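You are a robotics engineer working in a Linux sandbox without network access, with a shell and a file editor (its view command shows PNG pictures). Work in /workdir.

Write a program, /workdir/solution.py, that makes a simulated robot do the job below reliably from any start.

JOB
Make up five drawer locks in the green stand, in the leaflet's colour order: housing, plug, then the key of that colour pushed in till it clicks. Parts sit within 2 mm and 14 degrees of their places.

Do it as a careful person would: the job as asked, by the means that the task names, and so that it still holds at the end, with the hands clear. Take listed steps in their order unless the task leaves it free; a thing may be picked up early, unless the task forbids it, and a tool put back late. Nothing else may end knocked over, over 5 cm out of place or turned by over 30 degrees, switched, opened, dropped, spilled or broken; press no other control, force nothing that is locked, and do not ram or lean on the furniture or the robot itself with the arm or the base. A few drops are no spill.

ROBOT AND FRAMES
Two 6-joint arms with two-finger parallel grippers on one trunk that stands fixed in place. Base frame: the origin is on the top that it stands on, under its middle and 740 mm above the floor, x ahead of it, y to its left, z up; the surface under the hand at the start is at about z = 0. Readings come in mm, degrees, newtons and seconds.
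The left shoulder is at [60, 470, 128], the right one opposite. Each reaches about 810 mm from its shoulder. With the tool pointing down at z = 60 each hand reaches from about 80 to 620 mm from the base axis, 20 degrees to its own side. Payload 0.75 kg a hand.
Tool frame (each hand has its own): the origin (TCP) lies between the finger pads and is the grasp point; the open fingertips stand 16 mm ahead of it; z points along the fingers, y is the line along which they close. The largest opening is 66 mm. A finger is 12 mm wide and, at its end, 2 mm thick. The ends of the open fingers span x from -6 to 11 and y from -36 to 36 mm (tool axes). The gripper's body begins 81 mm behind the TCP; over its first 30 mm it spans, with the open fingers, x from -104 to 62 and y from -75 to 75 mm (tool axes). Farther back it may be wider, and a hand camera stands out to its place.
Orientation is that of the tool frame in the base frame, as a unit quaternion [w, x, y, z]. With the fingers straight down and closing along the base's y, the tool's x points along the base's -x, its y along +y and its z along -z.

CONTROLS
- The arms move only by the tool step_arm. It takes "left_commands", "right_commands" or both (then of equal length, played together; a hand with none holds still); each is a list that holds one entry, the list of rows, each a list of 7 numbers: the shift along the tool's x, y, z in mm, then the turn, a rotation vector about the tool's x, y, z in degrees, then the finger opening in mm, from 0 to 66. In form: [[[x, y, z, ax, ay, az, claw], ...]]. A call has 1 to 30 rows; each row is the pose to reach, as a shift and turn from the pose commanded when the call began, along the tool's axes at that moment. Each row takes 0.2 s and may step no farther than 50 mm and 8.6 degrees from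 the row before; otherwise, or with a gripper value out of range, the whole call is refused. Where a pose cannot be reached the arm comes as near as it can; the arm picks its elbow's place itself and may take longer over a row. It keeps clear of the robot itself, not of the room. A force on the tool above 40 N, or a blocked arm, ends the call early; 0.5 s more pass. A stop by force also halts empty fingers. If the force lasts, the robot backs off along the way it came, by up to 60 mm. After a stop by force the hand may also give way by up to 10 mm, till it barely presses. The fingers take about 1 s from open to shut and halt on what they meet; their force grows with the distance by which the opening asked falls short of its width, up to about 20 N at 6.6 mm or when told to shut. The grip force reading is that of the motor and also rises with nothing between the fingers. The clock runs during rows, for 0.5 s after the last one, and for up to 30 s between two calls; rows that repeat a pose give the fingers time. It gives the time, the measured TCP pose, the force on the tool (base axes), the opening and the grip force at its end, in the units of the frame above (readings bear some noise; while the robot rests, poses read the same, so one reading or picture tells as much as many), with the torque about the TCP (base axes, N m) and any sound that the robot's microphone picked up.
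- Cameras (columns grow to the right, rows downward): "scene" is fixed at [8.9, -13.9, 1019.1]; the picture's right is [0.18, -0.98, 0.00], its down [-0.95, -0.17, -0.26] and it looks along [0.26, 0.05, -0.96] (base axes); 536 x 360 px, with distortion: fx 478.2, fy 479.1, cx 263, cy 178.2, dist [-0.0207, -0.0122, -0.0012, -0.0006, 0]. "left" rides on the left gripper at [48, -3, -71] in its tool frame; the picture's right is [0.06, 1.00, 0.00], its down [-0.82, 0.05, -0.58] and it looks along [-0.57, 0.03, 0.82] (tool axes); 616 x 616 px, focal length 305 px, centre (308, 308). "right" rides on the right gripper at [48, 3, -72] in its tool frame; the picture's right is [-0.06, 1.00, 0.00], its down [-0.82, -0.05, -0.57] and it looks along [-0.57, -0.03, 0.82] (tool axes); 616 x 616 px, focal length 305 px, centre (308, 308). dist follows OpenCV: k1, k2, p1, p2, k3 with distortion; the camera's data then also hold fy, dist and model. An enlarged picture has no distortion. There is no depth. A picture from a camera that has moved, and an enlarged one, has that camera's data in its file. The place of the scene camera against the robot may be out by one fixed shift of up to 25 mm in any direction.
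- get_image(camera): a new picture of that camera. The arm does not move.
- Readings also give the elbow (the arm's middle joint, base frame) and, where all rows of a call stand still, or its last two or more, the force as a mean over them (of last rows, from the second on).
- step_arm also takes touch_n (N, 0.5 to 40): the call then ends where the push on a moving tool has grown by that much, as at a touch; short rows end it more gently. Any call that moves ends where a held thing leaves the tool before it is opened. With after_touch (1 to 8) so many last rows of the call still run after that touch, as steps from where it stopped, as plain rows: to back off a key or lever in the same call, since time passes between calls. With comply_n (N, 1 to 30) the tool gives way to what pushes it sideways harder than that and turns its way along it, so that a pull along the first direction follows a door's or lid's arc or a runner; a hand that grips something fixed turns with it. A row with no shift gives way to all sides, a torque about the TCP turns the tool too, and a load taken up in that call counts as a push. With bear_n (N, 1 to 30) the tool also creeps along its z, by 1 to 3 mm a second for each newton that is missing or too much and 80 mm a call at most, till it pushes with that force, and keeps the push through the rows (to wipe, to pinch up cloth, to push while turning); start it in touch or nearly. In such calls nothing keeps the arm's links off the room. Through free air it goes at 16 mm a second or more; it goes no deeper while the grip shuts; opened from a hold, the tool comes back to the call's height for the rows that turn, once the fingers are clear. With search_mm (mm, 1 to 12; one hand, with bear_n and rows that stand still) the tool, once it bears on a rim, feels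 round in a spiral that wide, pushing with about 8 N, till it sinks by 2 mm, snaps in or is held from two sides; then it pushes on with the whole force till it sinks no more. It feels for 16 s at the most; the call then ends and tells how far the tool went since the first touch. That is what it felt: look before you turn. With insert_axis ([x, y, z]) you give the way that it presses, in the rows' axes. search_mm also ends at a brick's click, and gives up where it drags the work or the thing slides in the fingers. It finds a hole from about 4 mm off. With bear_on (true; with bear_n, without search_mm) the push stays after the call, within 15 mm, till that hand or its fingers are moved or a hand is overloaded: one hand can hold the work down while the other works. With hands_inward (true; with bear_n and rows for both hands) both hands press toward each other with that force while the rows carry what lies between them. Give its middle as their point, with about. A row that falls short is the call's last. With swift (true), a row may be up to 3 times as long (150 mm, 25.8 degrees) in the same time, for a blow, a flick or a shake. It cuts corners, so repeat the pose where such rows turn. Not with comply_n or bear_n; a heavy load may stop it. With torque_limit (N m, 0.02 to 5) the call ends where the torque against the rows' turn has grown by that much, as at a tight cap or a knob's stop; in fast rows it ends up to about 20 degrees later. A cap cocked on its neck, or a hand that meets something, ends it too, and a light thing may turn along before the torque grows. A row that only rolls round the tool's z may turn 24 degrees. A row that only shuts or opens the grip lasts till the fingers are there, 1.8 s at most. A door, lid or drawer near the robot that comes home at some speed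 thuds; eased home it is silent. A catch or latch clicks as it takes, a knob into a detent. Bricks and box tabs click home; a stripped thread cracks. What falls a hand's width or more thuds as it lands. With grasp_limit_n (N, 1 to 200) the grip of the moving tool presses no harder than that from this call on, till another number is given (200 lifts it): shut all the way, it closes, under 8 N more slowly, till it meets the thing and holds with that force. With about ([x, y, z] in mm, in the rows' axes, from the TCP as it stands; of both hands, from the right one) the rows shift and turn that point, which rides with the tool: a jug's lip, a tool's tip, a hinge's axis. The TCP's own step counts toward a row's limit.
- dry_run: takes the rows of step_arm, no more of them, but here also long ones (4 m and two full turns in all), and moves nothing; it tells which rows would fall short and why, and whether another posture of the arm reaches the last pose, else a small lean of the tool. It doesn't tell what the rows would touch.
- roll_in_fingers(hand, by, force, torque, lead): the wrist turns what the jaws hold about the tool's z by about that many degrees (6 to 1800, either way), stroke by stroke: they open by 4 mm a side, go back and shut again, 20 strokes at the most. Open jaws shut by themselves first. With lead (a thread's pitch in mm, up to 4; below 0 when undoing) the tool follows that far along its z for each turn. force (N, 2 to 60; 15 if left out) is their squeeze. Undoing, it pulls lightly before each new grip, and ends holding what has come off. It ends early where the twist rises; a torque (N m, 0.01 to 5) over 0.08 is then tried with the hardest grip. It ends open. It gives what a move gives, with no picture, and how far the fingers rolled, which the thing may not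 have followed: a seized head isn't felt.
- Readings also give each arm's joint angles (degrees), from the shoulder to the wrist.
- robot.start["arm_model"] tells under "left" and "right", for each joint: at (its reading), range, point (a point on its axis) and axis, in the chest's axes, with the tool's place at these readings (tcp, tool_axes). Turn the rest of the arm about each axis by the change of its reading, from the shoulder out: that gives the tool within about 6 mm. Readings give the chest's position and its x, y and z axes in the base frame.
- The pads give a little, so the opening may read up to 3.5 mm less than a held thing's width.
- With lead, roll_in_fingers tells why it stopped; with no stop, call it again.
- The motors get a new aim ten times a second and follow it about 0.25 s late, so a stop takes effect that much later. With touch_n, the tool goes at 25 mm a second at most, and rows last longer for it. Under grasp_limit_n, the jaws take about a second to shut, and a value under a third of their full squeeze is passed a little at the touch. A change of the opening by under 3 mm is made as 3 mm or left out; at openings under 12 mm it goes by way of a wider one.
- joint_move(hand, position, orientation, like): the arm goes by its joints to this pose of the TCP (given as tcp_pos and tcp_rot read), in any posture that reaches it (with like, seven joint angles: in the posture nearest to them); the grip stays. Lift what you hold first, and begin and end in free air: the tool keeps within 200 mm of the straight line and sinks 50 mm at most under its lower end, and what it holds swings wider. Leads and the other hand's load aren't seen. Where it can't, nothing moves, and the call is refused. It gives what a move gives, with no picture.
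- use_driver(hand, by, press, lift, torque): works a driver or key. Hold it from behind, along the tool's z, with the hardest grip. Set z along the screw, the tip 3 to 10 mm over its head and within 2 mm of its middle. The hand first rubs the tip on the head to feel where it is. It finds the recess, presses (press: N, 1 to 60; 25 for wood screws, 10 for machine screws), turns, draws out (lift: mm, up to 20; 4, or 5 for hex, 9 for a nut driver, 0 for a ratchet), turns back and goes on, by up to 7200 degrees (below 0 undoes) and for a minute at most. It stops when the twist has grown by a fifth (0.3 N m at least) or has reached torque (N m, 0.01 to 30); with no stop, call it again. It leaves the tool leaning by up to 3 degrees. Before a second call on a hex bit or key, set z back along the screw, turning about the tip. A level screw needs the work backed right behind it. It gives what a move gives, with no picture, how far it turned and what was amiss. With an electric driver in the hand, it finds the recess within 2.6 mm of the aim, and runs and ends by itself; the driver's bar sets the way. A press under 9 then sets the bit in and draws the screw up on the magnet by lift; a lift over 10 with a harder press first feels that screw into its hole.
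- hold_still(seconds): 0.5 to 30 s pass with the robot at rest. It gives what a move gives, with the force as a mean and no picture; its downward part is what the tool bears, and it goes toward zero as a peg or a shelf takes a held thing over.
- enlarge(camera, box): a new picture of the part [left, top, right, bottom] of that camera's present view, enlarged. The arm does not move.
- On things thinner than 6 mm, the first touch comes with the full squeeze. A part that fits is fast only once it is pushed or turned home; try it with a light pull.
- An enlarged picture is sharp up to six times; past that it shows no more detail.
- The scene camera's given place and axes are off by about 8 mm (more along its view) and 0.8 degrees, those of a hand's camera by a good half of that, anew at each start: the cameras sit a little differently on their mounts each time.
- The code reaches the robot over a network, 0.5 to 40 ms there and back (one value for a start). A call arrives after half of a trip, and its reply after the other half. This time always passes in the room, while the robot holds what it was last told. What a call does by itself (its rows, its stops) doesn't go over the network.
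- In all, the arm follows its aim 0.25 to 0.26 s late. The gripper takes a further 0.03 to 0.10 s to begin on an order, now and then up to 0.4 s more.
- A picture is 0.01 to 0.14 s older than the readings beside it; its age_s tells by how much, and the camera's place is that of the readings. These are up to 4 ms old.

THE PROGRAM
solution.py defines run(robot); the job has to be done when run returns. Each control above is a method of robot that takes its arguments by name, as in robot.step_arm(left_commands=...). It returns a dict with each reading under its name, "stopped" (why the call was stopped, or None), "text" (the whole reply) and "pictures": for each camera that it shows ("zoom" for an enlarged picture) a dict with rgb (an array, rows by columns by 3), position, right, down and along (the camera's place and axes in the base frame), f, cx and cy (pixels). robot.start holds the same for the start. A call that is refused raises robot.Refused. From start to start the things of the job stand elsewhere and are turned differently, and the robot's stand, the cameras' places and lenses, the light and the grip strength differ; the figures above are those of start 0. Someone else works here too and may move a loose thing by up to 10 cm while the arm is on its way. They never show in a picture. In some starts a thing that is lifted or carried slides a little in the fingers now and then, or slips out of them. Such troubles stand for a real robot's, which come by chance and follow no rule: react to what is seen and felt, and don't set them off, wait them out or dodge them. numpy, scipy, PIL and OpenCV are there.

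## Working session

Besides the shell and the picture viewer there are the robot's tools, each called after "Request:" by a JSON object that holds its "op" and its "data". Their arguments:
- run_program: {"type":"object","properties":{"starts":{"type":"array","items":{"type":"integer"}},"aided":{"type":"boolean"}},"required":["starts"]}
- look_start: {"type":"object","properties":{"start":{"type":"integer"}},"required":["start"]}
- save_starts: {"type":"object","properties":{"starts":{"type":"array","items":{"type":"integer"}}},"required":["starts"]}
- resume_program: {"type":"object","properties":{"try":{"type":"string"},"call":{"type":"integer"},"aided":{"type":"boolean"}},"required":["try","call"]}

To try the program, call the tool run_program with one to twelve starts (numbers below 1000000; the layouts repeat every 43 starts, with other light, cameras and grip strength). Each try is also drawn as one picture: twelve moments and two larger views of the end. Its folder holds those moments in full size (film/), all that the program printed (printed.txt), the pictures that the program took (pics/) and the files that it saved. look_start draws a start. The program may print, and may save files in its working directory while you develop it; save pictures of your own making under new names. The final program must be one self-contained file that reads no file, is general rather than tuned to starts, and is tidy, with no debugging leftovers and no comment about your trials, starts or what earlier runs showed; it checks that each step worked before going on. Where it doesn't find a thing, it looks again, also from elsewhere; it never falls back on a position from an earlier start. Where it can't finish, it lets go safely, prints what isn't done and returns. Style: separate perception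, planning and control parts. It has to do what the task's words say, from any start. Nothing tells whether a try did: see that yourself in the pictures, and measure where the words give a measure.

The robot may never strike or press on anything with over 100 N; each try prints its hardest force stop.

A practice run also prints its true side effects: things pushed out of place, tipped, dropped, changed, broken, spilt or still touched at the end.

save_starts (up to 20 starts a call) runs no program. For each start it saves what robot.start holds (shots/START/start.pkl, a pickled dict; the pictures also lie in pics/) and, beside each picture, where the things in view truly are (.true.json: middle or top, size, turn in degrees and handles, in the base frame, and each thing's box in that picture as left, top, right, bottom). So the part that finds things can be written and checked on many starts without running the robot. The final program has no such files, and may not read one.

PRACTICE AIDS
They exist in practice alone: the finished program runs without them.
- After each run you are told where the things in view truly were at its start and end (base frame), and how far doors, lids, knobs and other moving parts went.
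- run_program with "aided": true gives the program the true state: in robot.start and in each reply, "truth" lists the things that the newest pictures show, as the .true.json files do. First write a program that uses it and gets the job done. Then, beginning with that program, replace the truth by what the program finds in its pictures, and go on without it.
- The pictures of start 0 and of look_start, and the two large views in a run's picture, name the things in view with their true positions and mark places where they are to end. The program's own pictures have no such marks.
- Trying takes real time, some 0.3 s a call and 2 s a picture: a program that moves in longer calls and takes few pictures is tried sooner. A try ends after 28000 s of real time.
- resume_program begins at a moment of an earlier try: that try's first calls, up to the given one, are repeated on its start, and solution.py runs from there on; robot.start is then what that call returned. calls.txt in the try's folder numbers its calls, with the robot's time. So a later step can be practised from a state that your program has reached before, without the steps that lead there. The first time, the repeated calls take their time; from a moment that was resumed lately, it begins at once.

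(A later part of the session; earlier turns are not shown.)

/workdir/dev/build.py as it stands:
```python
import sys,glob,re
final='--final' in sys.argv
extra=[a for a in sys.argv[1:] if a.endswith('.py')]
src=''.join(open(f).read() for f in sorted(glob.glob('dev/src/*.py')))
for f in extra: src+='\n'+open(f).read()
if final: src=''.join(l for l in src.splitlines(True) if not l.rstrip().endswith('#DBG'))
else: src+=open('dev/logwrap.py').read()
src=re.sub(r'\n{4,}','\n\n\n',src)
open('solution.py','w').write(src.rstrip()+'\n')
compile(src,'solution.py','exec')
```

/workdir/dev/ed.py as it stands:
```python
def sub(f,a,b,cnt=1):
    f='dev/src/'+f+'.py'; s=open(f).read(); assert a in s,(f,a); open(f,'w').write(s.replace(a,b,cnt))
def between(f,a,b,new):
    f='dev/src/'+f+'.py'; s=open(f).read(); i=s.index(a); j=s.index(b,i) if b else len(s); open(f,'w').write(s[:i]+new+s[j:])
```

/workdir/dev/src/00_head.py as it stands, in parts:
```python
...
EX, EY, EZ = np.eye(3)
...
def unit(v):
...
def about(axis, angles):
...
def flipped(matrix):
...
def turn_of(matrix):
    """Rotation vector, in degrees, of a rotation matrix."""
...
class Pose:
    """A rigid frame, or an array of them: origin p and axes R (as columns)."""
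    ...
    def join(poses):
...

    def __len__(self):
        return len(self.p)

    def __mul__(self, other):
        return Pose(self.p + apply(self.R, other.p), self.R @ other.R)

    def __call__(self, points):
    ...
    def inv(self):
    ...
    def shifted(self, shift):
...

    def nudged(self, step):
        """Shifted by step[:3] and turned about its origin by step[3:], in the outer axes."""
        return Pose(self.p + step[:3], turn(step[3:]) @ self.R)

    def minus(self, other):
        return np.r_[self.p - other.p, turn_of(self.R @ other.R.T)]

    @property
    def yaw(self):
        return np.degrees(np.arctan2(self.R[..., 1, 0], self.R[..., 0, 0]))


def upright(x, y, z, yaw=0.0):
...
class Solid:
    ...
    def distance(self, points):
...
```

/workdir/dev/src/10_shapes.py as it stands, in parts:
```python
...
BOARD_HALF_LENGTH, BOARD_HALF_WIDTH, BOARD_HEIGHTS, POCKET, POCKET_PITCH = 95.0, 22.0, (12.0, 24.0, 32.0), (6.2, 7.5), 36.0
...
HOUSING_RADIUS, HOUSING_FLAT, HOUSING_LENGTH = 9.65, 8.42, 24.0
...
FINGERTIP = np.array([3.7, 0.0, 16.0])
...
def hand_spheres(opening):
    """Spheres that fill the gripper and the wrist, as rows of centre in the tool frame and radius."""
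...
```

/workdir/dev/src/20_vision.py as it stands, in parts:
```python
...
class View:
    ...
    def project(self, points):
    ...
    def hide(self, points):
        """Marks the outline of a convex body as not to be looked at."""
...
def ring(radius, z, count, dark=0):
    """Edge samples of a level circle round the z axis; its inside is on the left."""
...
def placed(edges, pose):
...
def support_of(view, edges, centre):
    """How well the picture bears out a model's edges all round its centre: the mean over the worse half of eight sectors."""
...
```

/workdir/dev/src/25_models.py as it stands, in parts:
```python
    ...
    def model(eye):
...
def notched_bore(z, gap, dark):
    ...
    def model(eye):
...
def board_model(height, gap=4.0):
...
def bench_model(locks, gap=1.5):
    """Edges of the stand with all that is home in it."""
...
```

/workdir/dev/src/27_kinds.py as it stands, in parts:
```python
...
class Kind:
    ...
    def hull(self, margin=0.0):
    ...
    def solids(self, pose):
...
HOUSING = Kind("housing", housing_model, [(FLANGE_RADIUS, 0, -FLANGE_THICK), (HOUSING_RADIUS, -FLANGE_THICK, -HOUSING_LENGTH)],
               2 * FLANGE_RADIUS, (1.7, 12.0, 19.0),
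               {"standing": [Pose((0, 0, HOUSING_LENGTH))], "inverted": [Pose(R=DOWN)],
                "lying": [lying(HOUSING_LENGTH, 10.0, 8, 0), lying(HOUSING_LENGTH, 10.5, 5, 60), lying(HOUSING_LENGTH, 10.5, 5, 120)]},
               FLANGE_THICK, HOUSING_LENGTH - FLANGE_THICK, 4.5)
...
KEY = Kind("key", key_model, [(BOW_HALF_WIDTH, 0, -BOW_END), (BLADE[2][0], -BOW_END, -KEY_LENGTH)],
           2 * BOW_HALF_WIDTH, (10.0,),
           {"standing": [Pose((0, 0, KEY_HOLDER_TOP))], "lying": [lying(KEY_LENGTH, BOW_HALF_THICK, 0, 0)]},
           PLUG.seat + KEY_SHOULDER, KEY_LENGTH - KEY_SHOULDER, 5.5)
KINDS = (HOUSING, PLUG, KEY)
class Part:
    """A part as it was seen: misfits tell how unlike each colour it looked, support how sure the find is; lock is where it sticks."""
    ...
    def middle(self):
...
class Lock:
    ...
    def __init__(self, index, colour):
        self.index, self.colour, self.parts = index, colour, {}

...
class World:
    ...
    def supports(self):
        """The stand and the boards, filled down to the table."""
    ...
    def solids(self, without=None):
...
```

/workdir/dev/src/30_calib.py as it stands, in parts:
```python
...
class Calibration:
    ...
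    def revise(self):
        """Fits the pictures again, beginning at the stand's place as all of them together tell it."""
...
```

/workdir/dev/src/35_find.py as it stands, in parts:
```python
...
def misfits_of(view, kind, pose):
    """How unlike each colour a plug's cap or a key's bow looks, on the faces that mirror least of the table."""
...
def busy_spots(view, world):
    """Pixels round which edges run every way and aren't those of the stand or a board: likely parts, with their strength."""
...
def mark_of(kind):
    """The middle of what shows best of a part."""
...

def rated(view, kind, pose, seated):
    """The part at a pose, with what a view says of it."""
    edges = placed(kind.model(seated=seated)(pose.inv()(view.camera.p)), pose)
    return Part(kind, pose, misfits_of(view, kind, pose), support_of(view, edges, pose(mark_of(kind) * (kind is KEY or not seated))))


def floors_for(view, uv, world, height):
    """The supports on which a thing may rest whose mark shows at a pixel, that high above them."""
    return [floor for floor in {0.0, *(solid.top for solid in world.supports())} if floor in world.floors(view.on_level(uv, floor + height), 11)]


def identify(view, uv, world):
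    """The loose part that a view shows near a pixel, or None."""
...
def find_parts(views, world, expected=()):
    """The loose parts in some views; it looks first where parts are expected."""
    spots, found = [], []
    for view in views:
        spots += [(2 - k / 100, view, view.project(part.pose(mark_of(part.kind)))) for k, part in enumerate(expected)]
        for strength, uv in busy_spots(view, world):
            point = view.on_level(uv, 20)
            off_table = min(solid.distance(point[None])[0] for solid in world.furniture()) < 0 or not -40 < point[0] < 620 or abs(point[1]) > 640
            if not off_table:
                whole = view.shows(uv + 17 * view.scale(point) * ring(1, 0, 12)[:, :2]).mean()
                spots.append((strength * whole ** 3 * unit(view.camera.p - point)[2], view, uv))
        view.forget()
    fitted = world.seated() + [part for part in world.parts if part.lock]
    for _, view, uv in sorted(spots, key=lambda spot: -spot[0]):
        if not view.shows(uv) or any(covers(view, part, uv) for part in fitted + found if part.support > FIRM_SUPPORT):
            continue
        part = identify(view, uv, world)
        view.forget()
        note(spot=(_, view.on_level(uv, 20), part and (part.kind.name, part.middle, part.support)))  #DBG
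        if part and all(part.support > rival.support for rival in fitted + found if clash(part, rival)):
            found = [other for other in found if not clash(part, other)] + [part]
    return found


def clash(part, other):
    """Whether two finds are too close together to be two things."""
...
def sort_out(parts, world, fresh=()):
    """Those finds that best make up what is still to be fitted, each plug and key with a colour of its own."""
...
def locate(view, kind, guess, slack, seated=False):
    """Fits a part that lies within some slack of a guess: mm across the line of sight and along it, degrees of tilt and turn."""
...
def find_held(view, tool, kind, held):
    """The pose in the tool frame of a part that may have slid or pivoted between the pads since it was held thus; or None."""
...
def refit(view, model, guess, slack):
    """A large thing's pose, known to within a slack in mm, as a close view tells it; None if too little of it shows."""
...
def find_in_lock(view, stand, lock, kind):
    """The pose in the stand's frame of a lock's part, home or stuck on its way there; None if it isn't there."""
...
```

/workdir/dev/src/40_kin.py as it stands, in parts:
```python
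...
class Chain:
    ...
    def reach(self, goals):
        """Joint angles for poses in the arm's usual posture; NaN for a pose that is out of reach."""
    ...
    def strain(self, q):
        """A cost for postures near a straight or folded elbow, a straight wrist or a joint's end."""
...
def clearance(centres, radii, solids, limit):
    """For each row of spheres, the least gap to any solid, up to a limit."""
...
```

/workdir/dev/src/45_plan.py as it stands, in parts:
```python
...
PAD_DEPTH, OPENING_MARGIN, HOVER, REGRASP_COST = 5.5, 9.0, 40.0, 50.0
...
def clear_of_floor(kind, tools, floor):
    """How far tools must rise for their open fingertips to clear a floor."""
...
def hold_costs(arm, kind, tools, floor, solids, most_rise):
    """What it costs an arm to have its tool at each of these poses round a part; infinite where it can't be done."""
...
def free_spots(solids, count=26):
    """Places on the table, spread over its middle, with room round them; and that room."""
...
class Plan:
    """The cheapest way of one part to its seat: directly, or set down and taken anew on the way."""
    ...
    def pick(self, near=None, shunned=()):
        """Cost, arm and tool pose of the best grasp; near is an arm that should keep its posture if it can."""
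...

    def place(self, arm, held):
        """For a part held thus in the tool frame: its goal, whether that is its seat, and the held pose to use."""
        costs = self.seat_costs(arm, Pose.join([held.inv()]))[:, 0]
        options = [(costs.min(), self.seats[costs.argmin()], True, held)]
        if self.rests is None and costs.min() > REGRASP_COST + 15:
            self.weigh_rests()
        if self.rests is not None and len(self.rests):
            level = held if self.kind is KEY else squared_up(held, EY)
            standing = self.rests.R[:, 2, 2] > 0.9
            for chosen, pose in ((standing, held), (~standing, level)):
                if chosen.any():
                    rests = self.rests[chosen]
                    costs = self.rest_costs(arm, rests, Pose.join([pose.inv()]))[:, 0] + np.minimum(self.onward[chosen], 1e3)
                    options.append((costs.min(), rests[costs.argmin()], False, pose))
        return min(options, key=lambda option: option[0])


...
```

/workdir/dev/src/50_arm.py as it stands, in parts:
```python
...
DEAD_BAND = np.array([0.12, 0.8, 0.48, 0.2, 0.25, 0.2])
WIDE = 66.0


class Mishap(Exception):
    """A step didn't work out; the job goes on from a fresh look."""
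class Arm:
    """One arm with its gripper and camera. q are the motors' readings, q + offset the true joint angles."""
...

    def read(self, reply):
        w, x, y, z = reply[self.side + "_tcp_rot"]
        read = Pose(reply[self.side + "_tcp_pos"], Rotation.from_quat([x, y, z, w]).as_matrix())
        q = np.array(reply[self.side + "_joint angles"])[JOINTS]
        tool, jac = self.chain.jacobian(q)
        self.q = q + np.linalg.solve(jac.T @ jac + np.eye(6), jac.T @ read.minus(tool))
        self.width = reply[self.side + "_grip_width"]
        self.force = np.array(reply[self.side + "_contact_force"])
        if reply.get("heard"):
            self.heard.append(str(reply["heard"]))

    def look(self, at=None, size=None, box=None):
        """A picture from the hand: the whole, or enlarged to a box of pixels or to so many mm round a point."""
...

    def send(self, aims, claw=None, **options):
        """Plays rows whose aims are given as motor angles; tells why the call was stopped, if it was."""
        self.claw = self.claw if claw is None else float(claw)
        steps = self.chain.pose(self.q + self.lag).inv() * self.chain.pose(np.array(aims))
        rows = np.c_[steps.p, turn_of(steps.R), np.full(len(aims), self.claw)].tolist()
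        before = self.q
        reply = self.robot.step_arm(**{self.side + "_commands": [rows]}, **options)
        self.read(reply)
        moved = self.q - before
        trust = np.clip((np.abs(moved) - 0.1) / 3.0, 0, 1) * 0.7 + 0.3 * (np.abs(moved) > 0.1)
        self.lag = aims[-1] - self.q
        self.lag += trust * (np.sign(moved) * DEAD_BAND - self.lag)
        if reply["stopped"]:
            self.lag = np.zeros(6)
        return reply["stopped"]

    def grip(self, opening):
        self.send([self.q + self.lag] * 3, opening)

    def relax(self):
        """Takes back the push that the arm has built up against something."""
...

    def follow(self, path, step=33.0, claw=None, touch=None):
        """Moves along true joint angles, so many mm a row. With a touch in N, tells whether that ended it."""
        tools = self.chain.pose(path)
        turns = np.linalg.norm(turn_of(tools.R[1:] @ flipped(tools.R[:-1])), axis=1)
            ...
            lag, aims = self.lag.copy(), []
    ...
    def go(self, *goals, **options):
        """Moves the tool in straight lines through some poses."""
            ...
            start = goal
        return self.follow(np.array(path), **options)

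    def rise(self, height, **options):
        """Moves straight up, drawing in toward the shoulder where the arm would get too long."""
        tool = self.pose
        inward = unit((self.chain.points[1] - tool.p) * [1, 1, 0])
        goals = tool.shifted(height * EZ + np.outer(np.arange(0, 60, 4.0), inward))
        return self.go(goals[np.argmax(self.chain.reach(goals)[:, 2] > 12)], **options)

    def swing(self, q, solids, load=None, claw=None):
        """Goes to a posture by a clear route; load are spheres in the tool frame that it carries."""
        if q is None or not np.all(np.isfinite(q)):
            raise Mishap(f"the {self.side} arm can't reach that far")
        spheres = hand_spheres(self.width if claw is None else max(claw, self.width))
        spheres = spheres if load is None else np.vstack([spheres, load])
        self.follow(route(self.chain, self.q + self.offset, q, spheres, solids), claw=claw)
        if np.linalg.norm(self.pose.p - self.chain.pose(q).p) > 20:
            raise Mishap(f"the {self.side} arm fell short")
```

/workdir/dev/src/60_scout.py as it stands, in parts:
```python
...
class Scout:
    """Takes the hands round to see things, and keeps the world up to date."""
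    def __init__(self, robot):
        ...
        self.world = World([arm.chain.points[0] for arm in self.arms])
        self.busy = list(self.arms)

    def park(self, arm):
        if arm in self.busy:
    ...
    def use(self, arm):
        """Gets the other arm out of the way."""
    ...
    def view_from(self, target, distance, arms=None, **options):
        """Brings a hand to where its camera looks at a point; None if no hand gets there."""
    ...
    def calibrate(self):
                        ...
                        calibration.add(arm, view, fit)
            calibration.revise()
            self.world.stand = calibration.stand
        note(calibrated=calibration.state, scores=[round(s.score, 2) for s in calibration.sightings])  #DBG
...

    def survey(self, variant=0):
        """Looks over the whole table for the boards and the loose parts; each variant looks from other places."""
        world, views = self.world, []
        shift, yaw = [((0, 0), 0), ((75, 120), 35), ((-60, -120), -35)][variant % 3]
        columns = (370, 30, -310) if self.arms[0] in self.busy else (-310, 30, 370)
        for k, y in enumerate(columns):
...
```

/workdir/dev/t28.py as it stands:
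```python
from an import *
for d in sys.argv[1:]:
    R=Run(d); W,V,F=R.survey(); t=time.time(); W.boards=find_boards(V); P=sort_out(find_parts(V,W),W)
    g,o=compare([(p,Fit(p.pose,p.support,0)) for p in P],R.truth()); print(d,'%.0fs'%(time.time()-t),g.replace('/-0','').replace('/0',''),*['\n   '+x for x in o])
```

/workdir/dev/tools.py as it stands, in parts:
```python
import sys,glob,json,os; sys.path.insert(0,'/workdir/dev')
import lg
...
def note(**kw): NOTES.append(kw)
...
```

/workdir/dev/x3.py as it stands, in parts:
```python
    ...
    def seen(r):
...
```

View /workdir/view/m1.png

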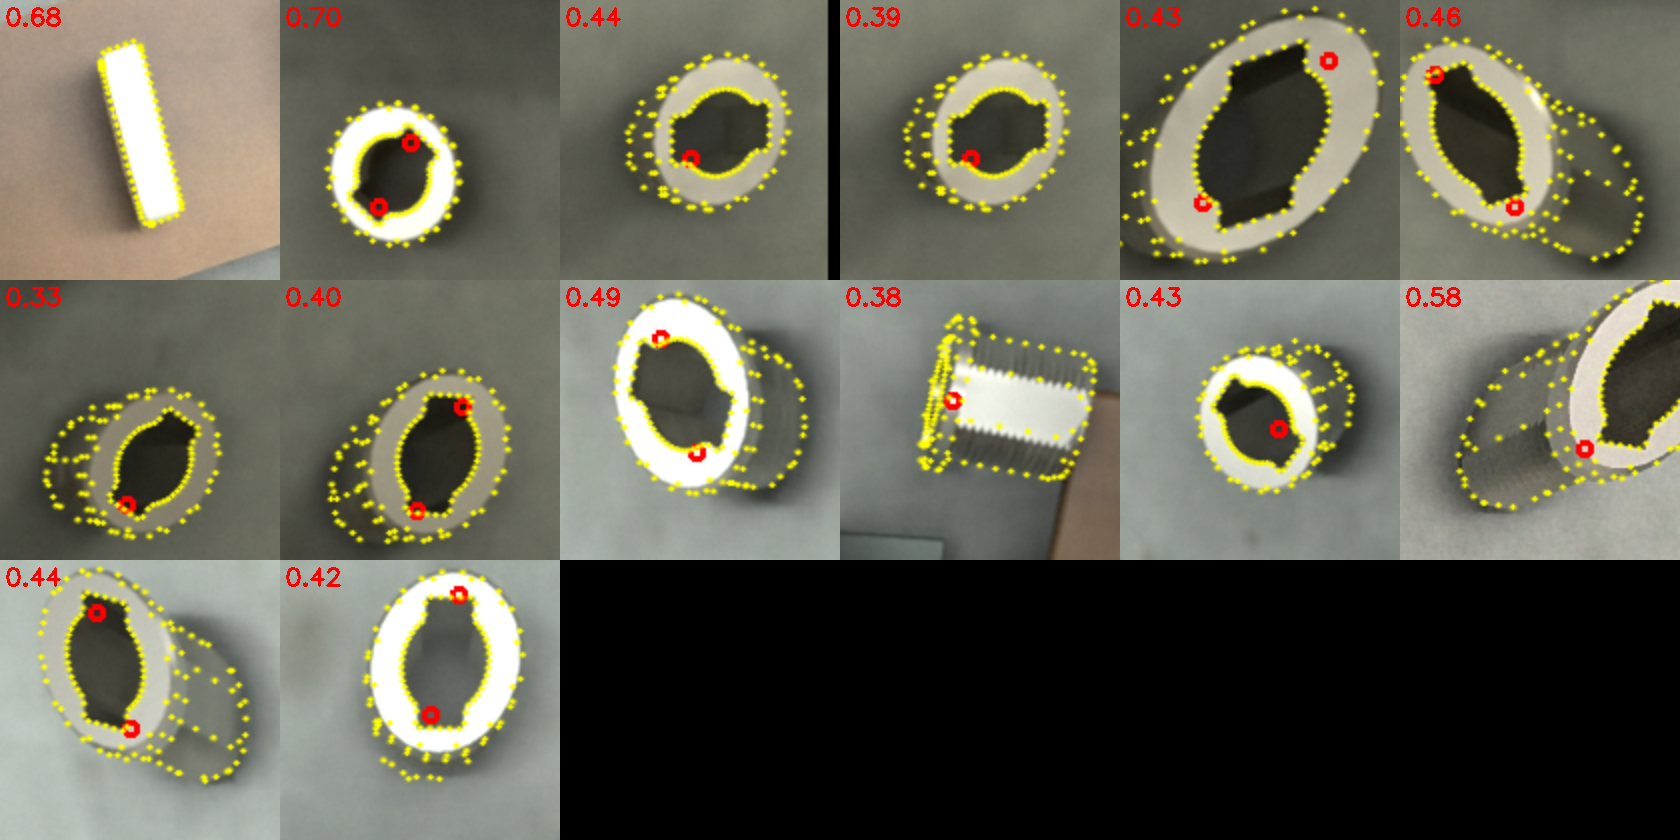

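```bash
cd /workdir; export OMP_NUM_THREADS=1 OPENBLAS_NUM_THREADS=1
python3 - <<'E'
import sys; sys.path.insert(0,'dev')
from ed import *
between('35_find','def rated','def floors_for','''def rated(view, kind, pose, seated):
    """The part at a pose, with what a view says of it; of a housing, whose body mirrors the table, the bore counts most."""
    eye = pose.inv()(view.camera.p)
    edges = kind.model(seated=seated)(eye)
    support = support_of(view, placed(edges, pose), pose(mark_of(kind) * (kind is KEY or not seated)))
    if kind is HOUSING and abs(unit(eye)[2]) > 0.55:
        bore = notched_bore(0 if eye[2] > 0 else -HOUSING_LENGTH, 0.7, 0)
        support = (support + support_of(view, placed(bore, pose), pose(bore[:, :3].mean(0)))) / 2
    return Part(kind, pose, misfits_of(view, kind, pose), support)


''')
sub('35_find','''        for strength, uv in busy_spots(view, world):
''','''        for strength, uv in busy_spots(view, world) + [(0.04, view.project(slot)) for slot in slots]:
''')
sub('35_find','''    spots, found = [], []
''','''    spots, found = [], []
    slots = [board((k * POCKET_PITCH, 0, 16)) for board in world.boards if board.p[2] == BOARD_HEIGHTS[2] for k in range(-2, 3)]
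''')

# ---- arm
sub('50_arm','''    def send(self, aims, claw=None, **options):
        """Plays rows whose aims are given as motor angles; tells why the call was stopped, if it was."""''','''    def send(self, aims, claw=None, pressing=False):
        """Plays rows whose aims are given as motor angles. Unless it is pressing, what lag friction doesn't explain is sag."""''')
between('50_arm',"        before = self.q\n","    def grip",'''        before, held = self.q, self.holding
        try:
            reply = self.robot.step_arm(**{self.side + "_commands": [rows]})
        except self.robot.Refused as refusal:
            raise Mishap(f"the {self.side} arm refused a move: {refusal}") from refusal
        self.read(reply)
        moved = self.q - before
        trust = 0 if pressing else np.clip((np.abs(moved) - 0.1) / 3.0, 0, 1) * 0.7 + 0.3 * (np.abs(moved) > 0.1)
        self.lag = aims[-1] - self.q
        self.lag += trust * (np.sign(moved) * DEAD_BAND - self.lag)
        if reply["stopped"]:
            self.lag = np.zeros(6)
            raise Mishap(f"the {self.side} arm was stopped: {reply['stopped']}")
        if held and not self.holding:
            raise Mishap(f"the {self.side} hand holds nothing")

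''')
sub('50_arm','''    def read(self, reply):''','''    @property
    def holding(self):
        return self.claw == 0 and self.width > 3

    def read(self, reply):''')
between('50_arm',"    def follow","    def go(",'''    def follow(self, path, step=33.0, **options):
        """Moves along true joint angles, so many mm a row."""
        tools = self.chain.pose(path)
        turns = np.linalg.norm(turn_of(tools.R[1:] @ flipped(tools.R[:-1])), axis=1)
        rows = np.r_[0, np.maximum(np.linalg.norm(np.diff(tools.p, axis=0), axis=1) / step, turns / 6.0).cumsum()]
        at = np.linspace(0, rows[-1], max(2, int(np.ceil(rows[-1])) + 1))
        path = np.stack([np.interp(at, rows, joint) for joint in np.transpose(path)], 1)
        for first in range(0, len(path) - 1, 28):
            lag, aims = self.lag.copy(), []
            piece = path[first:first + 29]
            for a, b in zip(piece, piece[1:]):
                way = np.sign(b - a) * (np.abs(b - a) > 0.02)
                lag += way * np.maximum(0.85 * DEAD_BAND - way * lag, 0)
                aims.append(b - self.offset + lag)
            self.send(aims + aims[-1:], **options)

''')
sub('50_arm',"        return self.follow(np.array(path), **options)\n",'''        self.follow(np.array(path), **options)

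    def settle(self, goal, tolerance, tries=3):
        """Corrects the small miss that friction leaves, seen from above."""
        for _ in range(tries):
            if np.linalg.norm((goal.p - self.pose.p)[:2]) > tolerance:
                self.go(goal)

    def creep(self, goal, step, limit, steer=True, until=lambda: False):
        """Sinks step by step to the height of a pose, steering onto it or straight down.

        Tells whether it got there; it stops where it makes no headway though its push has grown by the limit in N.
        """
        free, short = None, 0.0
        for _ in range(60):
            here = self.pose
            gap = here.p[2] - goal.p[2]
            if gap < 0.5 or until():
                return True
            drop = min(step, max(gap, 1.0))
            astray = np.linalg.norm((goal.p - here.p)[:2]) > 0.25
            self.go(goal.shifted((gap - drop) * EZ) if steer and astray else here.shifted(-drop * EZ), pressing=True)
            headway = here.p[2] - self.pose.p[2]
            short += drop - headway
            note(creep=self.pose.minus(goal), force=self.force, short=short, free=free)  #DBG
            if free is None or headway > 0.6 * drop:
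                free, short = self.force[2], 0.0
            if short > 2.5 and self.force[2] - free > limit or short > 2 * limit or np.linalg.norm(self.force) > HARDEST_PUSH:
                break
        return until()
''')
sub('50_arm',"        return self.go(goals[np.argmax","        self.go(goals[np.argmax")
sub('50_arm',"WIDE = 66.0\n","WIDE, HARDEST_PUSH = 66.0, 32.0\n")

# ---- plan
sub('45_plan','''    def place(self, arm, held):''','''    def stand_off(self, arm, tool):
        """A small level shift that keeps the open fingers farther from what stands near while they go down or up."""
        shifts = np.vstack([0 * EX, 2.5 * ring(1, 0, 8)[:, :3]])
        spheres = hand_spheres(self.kind.width + OPENING_MARGIN)
        gaps = clearance(tool.shifted(shifts + 3 * EZ)(spheres[:, :3]), spheres[:, 3], self.solids, 4.0)
        return shifts[np.argmax(gaps - 0.2 * np.linalg.norm(shifts, axis=1) - 0.15 * np.abs(shifts @ tool.R[:, 1]))]

    def place(self, arm, held):''')

# ---- scout
sub('60_scout',"        self.busy = list(self.arms)\n","        self.busy = list(self.arms)\n        self.stand, self.surveys = None, 0\n")
sub('60_scout',"            calibration.revise()\n            self.world.stand = calibration.stand","            calibration.revise()\n            self.stand = self.world.stand = calibration.stand")
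sub('60_scout','''    def survey(self, variant=0):
        """Looks over the whole table for the boards and the loose parts; each variant looks from other places."""
        world, views = self.world, []
        shift, yaw = [((0, 0), 0), ((75, 120), 35), ((-60, -120), -35)][variant % 3]
''','''    def survey(self):
        """Looks over the whole table for the boards and the loose parts, each time from other places."""
        world, views = self.world, []
        shift, yaw = [((0, 0), 0), ((75, 120), 35), ((-60, -120), -35)][self.surveys % 3]
        self.surveys += 1
        world.stand = self.stand
''')
open('dev/src/60_scout.py','a').write('''
    def see_stand(self, view):
        """The stand's pose as a close view tells it."""
        stand = refit(view, bench_model(self.world.locks), self.stand, 2.5)
        if stand is None:
            raise Mishap("the stand isn't clear to see")
        return stand

    def inspect(self, arm, part):
        """Brings the world up to date round a part that a hand hovers over; gives the part as it is now seen."""
        world, view = self.world, arm.look(part.middle, 125)
        if part.lock:
            return self.judge(view, part.lock, part.kind)
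        near = [solid.distance(part.middle[None])[0] < 45 for solid in world.supports()]
        world.boards = [close and refit(view, board_model(board.p[2], 2.0), board, 4.0) or board for board, close in zip(world.boards, near)]
        world.boards = [Pose((*board.p[:2], np.round(old.top)), about(EZ, board.yaw)) for board, old in zip(world.boards, world.supports())]
        world.stand = any(near[-2:]) and refit(view, bench_model(world.locks), self.stand, 2.5) or self.stand
        others = [other for other in world.parts if other is not part]
        found = find_parts([view], world, [part] + [other for other in others if np.linalg.norm(other.middle - part.middle) < 70])
        world.parts = sort_out(found + [other for other in others if not any(clash(other, new) for new in found)], world, found)
        same = [new for new in found if new in world.parts and new.kind is part.kind and (new.kind is HOUSING or new.colour == part.colour)]
        note(inspected=part.pose, found=[(p.kind.name, p.colour, p.pose, p.support) for p in found])  #DBG
        if not same:
            raise Mishap(f"a {part.kind.name} is no longer where it was seen")
        return min(same, key=lambda new: np.linalg.norm(new.middle - part.middle))

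    def judge(self, view, lock, kind):
        """Records whether a lock's part is home, from a view of it; gives the part if it is stuck on its way there."""
        lock.parts[kind] = lock.seat(kind)
        stand = refit(view, bench_model(self.world.locks), self.stand, 2.5) or self.stand
        del lock.parts[kind]
        pose = find_in_lock(view, stand, lock, kind)
        self.world.parts = [part for part in self.world.parts if part.lock is not lock]
        if pose is None:
            raise Mishap(f"the {kind.name} isn't in the {lock.colour} lock")
        if pose.p[2] < kind.seat + SEAT_TOLERANCE:
            lock.parts[kind] = pose
            return None
        self.world.stand = stand
        self.world.parts.append(Part(kind, stand * pose, lock=lock))
        return self.world.parts[-1]

    def check(self, lock, kind):
        """Goes to look whether a lock's part is home, from a second side if the first doesn't show it."""
        seat = self.stand * lock.seat(kind)
        for side in (EX, -EX):
            arm = self.view_from(seat.p, 165, side=0.6 * side - EZ)
            try:
                return arm and self.judge(arm.look(seat.p, 140), lock, kind)
            except Mishap:
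                continue
''')
E
cat > dev/src/70_job.py <<'E'


# ---------------------------------------------------------------- control: handling the parts

# Shifts in mm, along the stand and across it, by which each new try at a hole differs from the measured place.
PECKS = [(0, 0), (0, 0), (0.45, 0), (-0.45, 0), (0, 0.6), (0, -0.6), (0.8, 0), (-0.8, 0), (0.4, 0.9), (-0.4, -0.9)]


class Carry:
    """One trip of one part: to its seat if the grasp allows that, else to a place where it can be taken better."""

    def __init__(self, scout, part, lock, shunned):
        self.scout, self.world = scout, scout.world
        self.part, self.kind, self.lock, self.shunned = part, part.kind, lock, shunned
        self.opening = self.kind.width + OPENING_MARGIN
        self.arm = self.plan = self.held = None
        self.entered = False

    def run(self):
        try:
            tool = self.hover()
            if tool is not None:
                self.take(tool)
                self.deliver()
        except Mishap:
            self.abandon()
            raise

    def hover(self):
        """Brings a hand over the part and settles on a grasp, in the light of what it sees from there."""
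        for _ in range(4):
            self.plan = Plan(self.world, self.scout.arms, self.part, self.lock)
            cost, arm, tool = self.plan.pick(self.arm, self.shunned)
            note(pick=tool, cost=cost, side=arm.side, part=self.part.pose, kind=self.kind.name)  #DBG
            if not np.isfinite(cost):
                if self.arm is not None:
                    break
                self.arm = self.scout.view_from(self.part.middle, 150)
                if self.arm is None:
                    break
            elif arm is self.arm and np.abs(tool.shifted(HOVER * EZ).minus(arm.pose)).max() < 22:
                return tool
            else:
                self.arm = arm
                self.scout.use(arm)
                arm.swing(arm.chain.reach(tool.shifted(HOVER * EZ)), self.world.solids(), claw=self.opening)
            self.part = self.scout.inspect(self.arm, self.part)
            if self.part is None:
                return None
        raise Mishap(f"no grasp fits a {self.kind.name}")

    def take(self, tool):
        arm, part, kind = self.arm, self.part, self.kind
        aside = self.plan.stand_off(arm, tool)
        arm.go(Pose(arm.pose.p, tool.R), tool.shifted(aside + 30 * EZ), claw=self.opening)
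        if not arm.creep(tool.shifted(aside + 14 * EZ), 9, 6):
            raise Mishap(f"the way down to a {kind.name} is blocked")
        pads = part.pose.inv()(tool(FINGERTIP - PAD_DEPTH * EZ))
        fit = locate(arm.look(part.middle, 70), kind, part.pose, (1.2, 1.5, 2, 4), seated=bool(part.lock) or kind is KEY and part.standing)
        note(second=fit.pose, shift=fit.pose(pads) - part.pose(pads), score=fit.score, count=fit.count)  #DBG
        if fit.score < 0.36:
            raise Mishap(f"a {kind.name} is no longer where it was seen")
        tool = tool.shifted(np.clip(fit.pose(pads) - part.pose(pads), [-5, -5, -2.5], [5, 5, 2.5]))
        self.shunned.append(tool.R)
        if not arm.creep(tool.shifted(aside + 0.3 * EZ), 5, 5) and arm.pose.p[2] > tool.p[2] + 3:
            raise Mishap(f"the way down to a {kind.name} is blocked")
        arm.settle(tool, 1.0)
        self.held = arm.pose.inv() * fit.pose
        note(grasp=arm.pose.minus(tool))  #DBG
        arm.grip(0)
        self.held = self.held.shifted(-self.held(pads)[1] * EY)
        if not kind.width - 9 < arm.width < kind.width + 4:
            raise Mishap(f"the fingers missed a {kind.name}")
        self.world.parts.remove(part)
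        self.entered = kind is KEY and bool(part.lock) and (self.world.stand.inv() * fit.pose).p[2] < kind.seat + kind.entry - kind.lead
        if not self.entered:
            arm.go(arm.pose.shifted(aside * (kind is not KEY) + 6 * EZ), arm.pose.shifted(aside * (kind is not KEY) + 25 * EZ), step=8)
            arm.rise(22)

    def look_at_held(self, centre=None, size=80):
        """Measures the part's pose in the fingers anew; gives the picture, with the part blanked out."""
        arm = self.arm
        view = arm.look((arm.pose * self.held)(self.kind.middle) if centre is None else centre, size)
        held = find_held(view, arm.pose, self.kind, self.held)
        if held is None:
            raise Mishap(f"the {self.kind.name} in the hand isn't clear to see")
        self.held = held
        view.hide((arm.pose * held)(self.kind.hull(1.5)))
        return view

    def bring(self, goal, height):
        """Carries the part to a height over a pose."""
        load = np.array([(*self.held(z * EZ), radius) for radius, top, bottom in self.kind.drums for z in np.linspace(top, bottom, 3)])
        self.arm.swing(self.arm.chain.reach((goal * self.held.inv()).shifted(height * EZ)), self.plan.solids, load)

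    def deliver(self):
        if self.entered:
            return self.drive_home(self.world.stand * self.lock.seat(self.kind))
        self.look_at_held()
        for _ in range(3):
            cost, goal, is_seat, planned = self.plan.place(self.arm, self.held)
            note(place=goal, cost=cost, is_seat=is_seat)  #DBG
            if not np.isfinite(cost):
                break
            before = self.held
            goal = goal * planned.inv() * before
            self.bring(goal, self.kind.entry + 22 if is_seat else 30)
            seat = self.measure(goal) if is_seat else self.look_at_held()
            if np.abs(self.held.minus(before)).max() < 6:
                return self.insert(seat) if is_seat else self.set_down(goal)
        raise Mishap(f"the {self.kind.name} sits badly in the fingers")

    def set_down(self, goal):
        arm, tool = self.arm, goal * self.held.inv()
        arm.go(tool.shifted(18 * EZ), tool.shifted(7 * EZ), step=8)
        arm.creep(tool.shifted(-4 * EZ), 2.0, 2.5, steer=False)
        note(down=arm.pose.minus(tool))  #DBG
        if arm.pose.p[2] > tool.p[2] + 5:
            raise Mishap(f"something is in the way of the {self.kind.name}")
        self.part.pose, self.part.lock = (arm.pose * self.held).shifted((tool.p[2] - arm.pose.p[2]) * EZ), None
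        self.world.parts.append(self.part)
        self.shunned.clear()
        self.let_go()

    def let_go(self):
        self.arm.relax()
        self.arm.grip(max(self.opening, self.arm.width + 9))
        self.arm.go(self.arm.pose.shifted(14 * EZ), step=7)
        self.arm.rise(HOVER - 12)

    def measure(self, seat):
        """Measures the part and the stand in one picture; gives the seat, turned like the one given."""
        tip = (self.arm.pose * self.held)(-self.kind.length * EZ)
        view = self.look_at_held((tip + seat(-self.kind.seat * EZ)) / 2 + 5 * EZ, 135)
        measured = self.scout.see_stand(view) * self.lock.seat(self.kind)
        return measured * upright(0, 0, 0, 180 * (measured.R[:, 0] @ seat.R[:, 0] < 0))

    def tool_for(self, seat, depth):
        """The tool's pose with the part's tip so deep in its lock; a tilt too small to matter is left as it is."""
        goal, now = seat.shifted((self.kind.entry - depth) * EZ), self.arm.pose * self.held
        if np.abs(goal.minus(now)[3:]).max() > 1.2:
            return goal * self.held.inv()
        tip = -self.kind.length * EZ
        return self.arm.pose.shifted(goal(tip) - now(tip))

    def insert(self, seat):
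        """Feels for the hole with light pecks, measuring anew before each."""
        arm, kind = self.arm, self.kind
        for dither in PECKS:
            arm.go(self.tool_for(seat, -10), self.tool_for(seat, -5.5), step=7)
            seat = self.measure(seat)
            aim = seat.shifted(self.world.stand.R @ [*dither, 0])
            arm.settle(self.tool_for(aim, -4), 0.35)
            tool = self.tool_for(aim, kind.lead + 1)
            arm.creep(tool, 2.0, 3.0)
            depth = kind.lead + 1 + tool.p[2] - arm.pose.p[2]
            note(peck=arm.pose.minus(tool), depth=depth, kind=kind.name)  #DBG
            if depth > kind.lead - 1:
                self.entered = True
                return self.drive_home(seat)
            arm.go(arm.pose.shifted((depth + 8) * EZ), step=7)
        raise Mishap(f"the {kind.name} doesn't go into the {self.lock.colour} lock")

    def drive_home(self, seat):
        """Takes a part that has entered its lock the rest of the way: a key till it clicks, the others till they can drop in."""
        arm, kind = self.arm, self.kind
        tool = arm.pose.shifted((seat.p - (arm.pose * self.held).p)[2] * EZ)
        if kind is KEY:
            arm.heard.clear()
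            arm.creep(tool.shifted(5 * EZ), 6.0, 12, steer=False)
            self.lock.clicked = arm.creep(tool.shifted(-7 * EZ), 2.5, 24, steer=False, until=lambda: bool(arm.heard)) and bool(arm.heard)
        else:
            arm.creep(tool.shifted((clear_of_floor(kind, tool, self.plan.seat_floor) + 0.3) * EZ), 4.0, 5, steer=False)
        note(driven=arm.pose.minus(tool), heard=list(arm.heard))  #DBG
        self.let_go()
        self.scout.judge(arm.look(seat.p, 135), self.lock, kind)

    def abandon(self):
        """Lets go where it does no harm, and lifts the hand clear."""
        arm = self.arm
        if arm is None:
            return
        if arm.holding and not self.entered and self.part not in self.world.parts:
            try:
                self.lay_aside()
            except Mishap as mishap:
                print(mishap)
        if arm.pose.p[2] < 130 or arm.claw == 0:
            self.let_go()

    def lay_aside(self):
        """Lowers what the hand holds onto a free place of the table, however it sits in the fingers."""
        arm = self.arm
        arm.rise(25)
        spots, room = free_spots(self.plan.solids)
        part = arm.pose * self.held
        goals = part.shifted(spots - [*part(self.kind.middle)[:2], part(self.kind.hull())[:, 2].min()])
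        tools = goals * self.held.inv()
        costs = arm.chain.strain(arm.chain.reach(tools.shifted(30 * EZ))) + 0.1 * np.linalg.norm(tools.p - arm.pose.p, axis=1) - room
        costs += 100 * ~np.isfinite(hold_costs(arm, self.kind, tools, 0.0, self.plan.solids, 20.0))
        tool = tools[costs.argmin()]
        self.bring(goals[costs.argmin()], 30)
        arm.creep(tool.shifted(-EZ * np.clip(tool(FINGERTIP)[2] - 3, 0, 15)), 4.0, 3, steer=False)


# ---------------------------------------------------------------- control: the job

TRIES = 9


class Job:
    def __init__(self, robot):
        self.scout = Scout(robot)
        self.world = self.scout.world

    def work(self):
        for step in (self.scout.calibrate, self.scout.study_leaflet, self.scout.survey):
            if not any(self.attempt(step) for _ in range(3)):
                return
        for _ in range(2):
            for stage, kind in enumerate(KINDS):
                for lock in self.world.locks:
                    if len(lock.parts) == stage:
                        self.fit(kind, lock)
            for lock in self.world.locks:
                if KEY in lock.parts:
                    self.attempt(self.scout.check, lock, KEY)
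            if not self.undone():
                return

    @staticmethod
    def attempt(step, *arguments):
        """Tells whether a step went through."""
        try:
            step(*arguments)
        except Mishap as mishap:
            print(mishap)
            note(mishap=str(mishap))  #DBG
            return False
        return True

    def choose(self, kind, lock):
        """The part for a lock: the one stuck in it, else the one of its colour, or the next housing from the left."""
        parts = [part for part in self.world.parts if part.kind is kind and part.lock in (None, lock) and (kind is HOUSING or part.colour == lock.colour)]
        return max(parts, key=lambda part: (bool(part.lock), part.support > FIRM_SUPPORT, part.middle[1]), default=None)

    def fit(self, kind, lock):
        shunned, part = [], None
        for _ in range(TRIES):
            part = part if part in self.world.parts else self.choose(kind, lock)
            carry = part and Carry(self.scout, part, lock, shunned)
            if carry and self.attempt(carry.run):
                part = carry.part
            else:
                if carry and carry.held is not None:
                    self.attempt(self.scout.check, lock, kind)
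                if kind not in lock.parts and not any(other.lock is lock for other in self.world.parts):
                    self.attempt(self.scout.survey)
            if kind in lock.parts:
                return

    def undone(self):
        if not self.world.locks:
            return ["all five locks"]
        return [f"the {kind.name} of the {lock.colour} lock" for lock in self.world.locks for kind in KINDS if kind not in lock.parts]

    def leave(self):
        for arm in self.scout.arms:
            self.attempt(self.scout.park, arm)
        print("Not done: " + ", ".join(self.undone()) if self.undone() else "All five locks are made up.")


def run(robot):
    job = Job(robot)
    try:
        job.work()
    finally:
        job.leave()
E
python3 - <<'E'
import sys; sys.path.insert(0,'/workdir/dev')
from ed import *
sub('27_kinds',"self.index, self.colour, self.parts = index, colour, {}","self.index, self.colour, self.parts, self.clicked = index, colour, {}, False")
sub('00_head','''    def __len__(self):
        return len(self.p)
''','''    def __len__(self):
        return len(self.p)

    def __bool__(self):
        return True
''')
E
python3 dev/build.py; grep -n "len(self.rests)" dev/src/*
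```

```text
dev/src/45_plan.py:138:        if self.rests is not None and len(self.rests):
```

Request:
{"op": "run_program", "data": {"starts": [1,8]}}

```text
start 1: the program ran to its end; ended at 5824 s after 4354 calls; force stops 0; side effects: none; picture: runs/019_start1/film.png
truly, at the start (base frame, mm): drawer lock housing middle [166.0, 370.0, 12.0], turned -110.0 degrees; green-capped plug middle [257.0, 207.0, 17.0], turned 139.0 degrees; drawer lock housing middle [433.0, 393.0, 12.0], turned 178.0 degrees; blue-capped plug middle [406.0, 447.0, 17.0], turned 125.0 degrees; drawer lock housing middle [181.0, 200.0, 12.0], turned 69.0 degrees; white-capped plug middle [405.0, 36.0, 17.0], turned 73.0 degrees; drawer lock housing middle [214.0, 333.0, 12.0], turned -54.0 degrees; red-capped plug middle [219.0, 186.0, 17.0], turned 65.0 degrees; drawer lock housing middle [396.0, 352.0, 12.0], turned 45.0 degrees; yellow-capped plug middle [212.0, 145.0, 17.0], turned -169.0 degrees; green key middle [191.0, -245.0, 31.0], turned -125.0 degrees; blue key middle [129.0, -334.0, 31.0], turned -125.0 degrees; white key middle [170.0, -275.0, 31.0], turned -125.0 degrees; red key middle [211.0, -215.0, 31.0], turned -125.0 degrees; yellow key middle [150.0, -304.0, 31.0], turned -125.0 degrees; sealed carton middle [620.0, -446.0, 98.0], turned -91.0 degrees
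truly, at the end (base frame, mm): drawer lock housing middle [166.0, 370.0, 12.0], turned -110.0 degrees; green-capped plug middle [265.0, 120.0, 34.0], turned -90.0 degrees; drawer lock housing middle [265.0, 120.0, 35.0], turned 91.0 degrees; blue-capped plug middle [265.0, 70.0, 34.0], turned 90.0 degrees; drawer lock housing middle [265.0, -30.0, 35.0], turned 90.0 degrees; white-capped plug middle [265.0, 20.0, 34.0], turned 90.0 degrees; drawer lock housing middle [265.0, 20.0, 35.0], turned -89.0 degrees; red-capped plug middle [265.0, -29.0, 34.0], turned 91.0 degrees; drawer lock housing middle [265.0, 70.0, 35.0], turned 91.0 degrees; yellow-capped plug middle [212.0, 145.0, 17.0], turned -169.0 degrees; green key middle [191.0, -245.0, 31.0], turned -125.0 degrees; blue key middle [129.0, -334.0, 31.0], turned -125.0 degrees; white key middle [170.0, -275.0, 31.0], turned -125.0 degrees; red key middle [211.0, -215.0, 31.0], turned -125.0 degrees; yellow key middle [150.0, -304.0, 31.0], turned -125.0 degrees; shell board middle [252.0, 312.0, 6.0], turned -100.0 degrees
 seen
a key is no longer where it was seen
a key is no longer where it was seen
a key is no longer where it was seen
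a key is no longer where it was seen
a key is no longer where it was seen
a key is no longer where it was seen
a key is no longer where it was seen
a key is no longer where it was seen
a key is no longer where it was seen
the right arm refused a move: 74.6 is not a number from 0 to 66
a key is no longer where it was seen
a key is no longer where it was seen
a key is no longer where it was seen
a key is no longer where it was seen
a key is no longer where it was seen
a key is no longer where it was seen
a key is no longer where it was seen
a key is no longer where it was seen
a key is no longer where it was seen
a key is no longer where it was seen
a key is no longer where it was seen
a key is no longer where it was seen
a key is no longer where it was seen
a key is no longer where it was seen
the way down to a housing is blocked
the way down to a housing is blocked
the way down to a housing is blocked
the left arm fell short
the way down to a housing is blocked
the way down to a housing is blocked
a key is no longer where it was seen
a key is no longer where it was seen
a key is no longer where it was seen
a key is no longer where it was seen
a key is no longer where it was seen
a key is no longer where it was seen
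a key is no longer where it was seen
a key is no longer where it was seen
a key is no longer where it was seen
a key is no longer where it was seen
a key is no longer where it was seen
a key is no longer where it was seen
a key is no longer where it was seen
a key is no longer where it was seen
a key is no longer where it was seen
a key is no longer where it was seen
a key is no longer where it was seen
a key is no longer where it was seen
a key is no longer where it was seen
a key is no longer where it was seen
a key is no longer where it was seen
a key is no longer where it was seen
a key is no longer where it was seen
a key is no longer where it was seen
a key is no longer where it was seen
no grasp fits a key
a key is no longer where it was seen
a key is no longer where it was seen
a key is no longer where it was seen
a key is no longer where it was seen
a key is no longer where it was seen
a key is no longer where it was seen
Not done: the key of the green lock, the key of the blue lock, the key of the white lock, the key of the red lock, the housing of the yellow lock, the plug of the yellow lock, the key of the yellow lock

start 8: the program ran to its end; ended at 1362 s after 1073 calls; force stops 0; side effects: none; picture: runs/019_start8/film.png
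truly, at the start (base frame, mm): drawer lock housing middle [210.0, 123.0, 12.0], turned 141.0 degrees; green-capped plug middle [361.0, 51.0, 17.0], turned -171.0 degrees; drawer lock housing middle [454.0, 334.0, 12.0], turned 119.0 degrees; blue-capped plug middle [265.0, -37.0, 7.0], turned -74.0 degrees; drawer lock housing middle [392.0, -4.0, 12.0], turned 36.0 degrees; white-capped plug middle [259.0, 23.0, 17.0], turned -95.0 degrees; drawer lock housing middle [276.0, -92.0, 12.0], turned -163.0 degrees; red-capped plug middle [225.0, -5.0, 17.0], turned 14.0 degrees; drawer lock housing middle [446.0, 38.0, 12.0], turned 28.0 degrees; yellow-capped plug middle [246.0, 372.0, 17.0], turned -131.0 degrees; green key middle [286.0, -338.0, 31.0], turned -75.0 degrees; blue key middle [313.0, -442.0, 31.0], turned -75.0 degrees; white key middle [295.0, -372.0, 31.0], turned -75.0 degrees; red key middle [277.0, -303.0, 31.0], turned -75.0 degrees; yellow key middle [304.0, -407.0, 31.0], turned -75.0 degrees; plug holder middle [385.0, 210.0, 12.0], turned -90.0 degrees
truly, at the end (base frame, mm): green-capped plug middle [316.0, 20.0, 34.0], turned 89.0 degrees; blue-capped plug middle [315.0, -30.0, 34.0], turned -90.0 degrees; drawer lock housing middle [315.0, -180.0, 35.0], turned 90.0 degrees; white-capped plug middle [315.0, -80.0, 34.0], turned -94.0 degrees; drawer lock housing middle [315.0, -130.0, 35.0], turned 90.0 degrees; red-capped plug middle [315.0, -131.0, 34.0], turned -91.0 degrees; drawer lock housing middle [315.0, -80.0, 35.0], turned 90.0 degrees; yellow-capped plug middle [315.0, -180.0, 34.0], turned 94.0 degrees; green key middle [316.0, 20.0, 50.0], turned -92.0 degrees; blue key middle [315.0, -30.0, 50.0], turned 89.0 degrees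; white key middle [316.0, -80.0, 50.0], turned -94.0 degrees; red key middle [315.0, -131.0, 50.0], turned -91.0 degrees; yellow key middle [316.0, -180.0, 50.0], turned -86.0 degrees; key holder middle [294.0, -374.0, 16.0], turned -75.0 degrees; shell board middle [238.0, 196.0, 6.0], turned -80.0 degrees; plug holder middle [385.0, 210.0, 12.0], turned -90.0 degrees
no grasp fits a plug
a key is no longer where it was seen
a key is no longer where it was seen
a key is no longer where it was seen
a key is no longer where it was seen
a key is no longer where it was seen
All five locks are made up.
```

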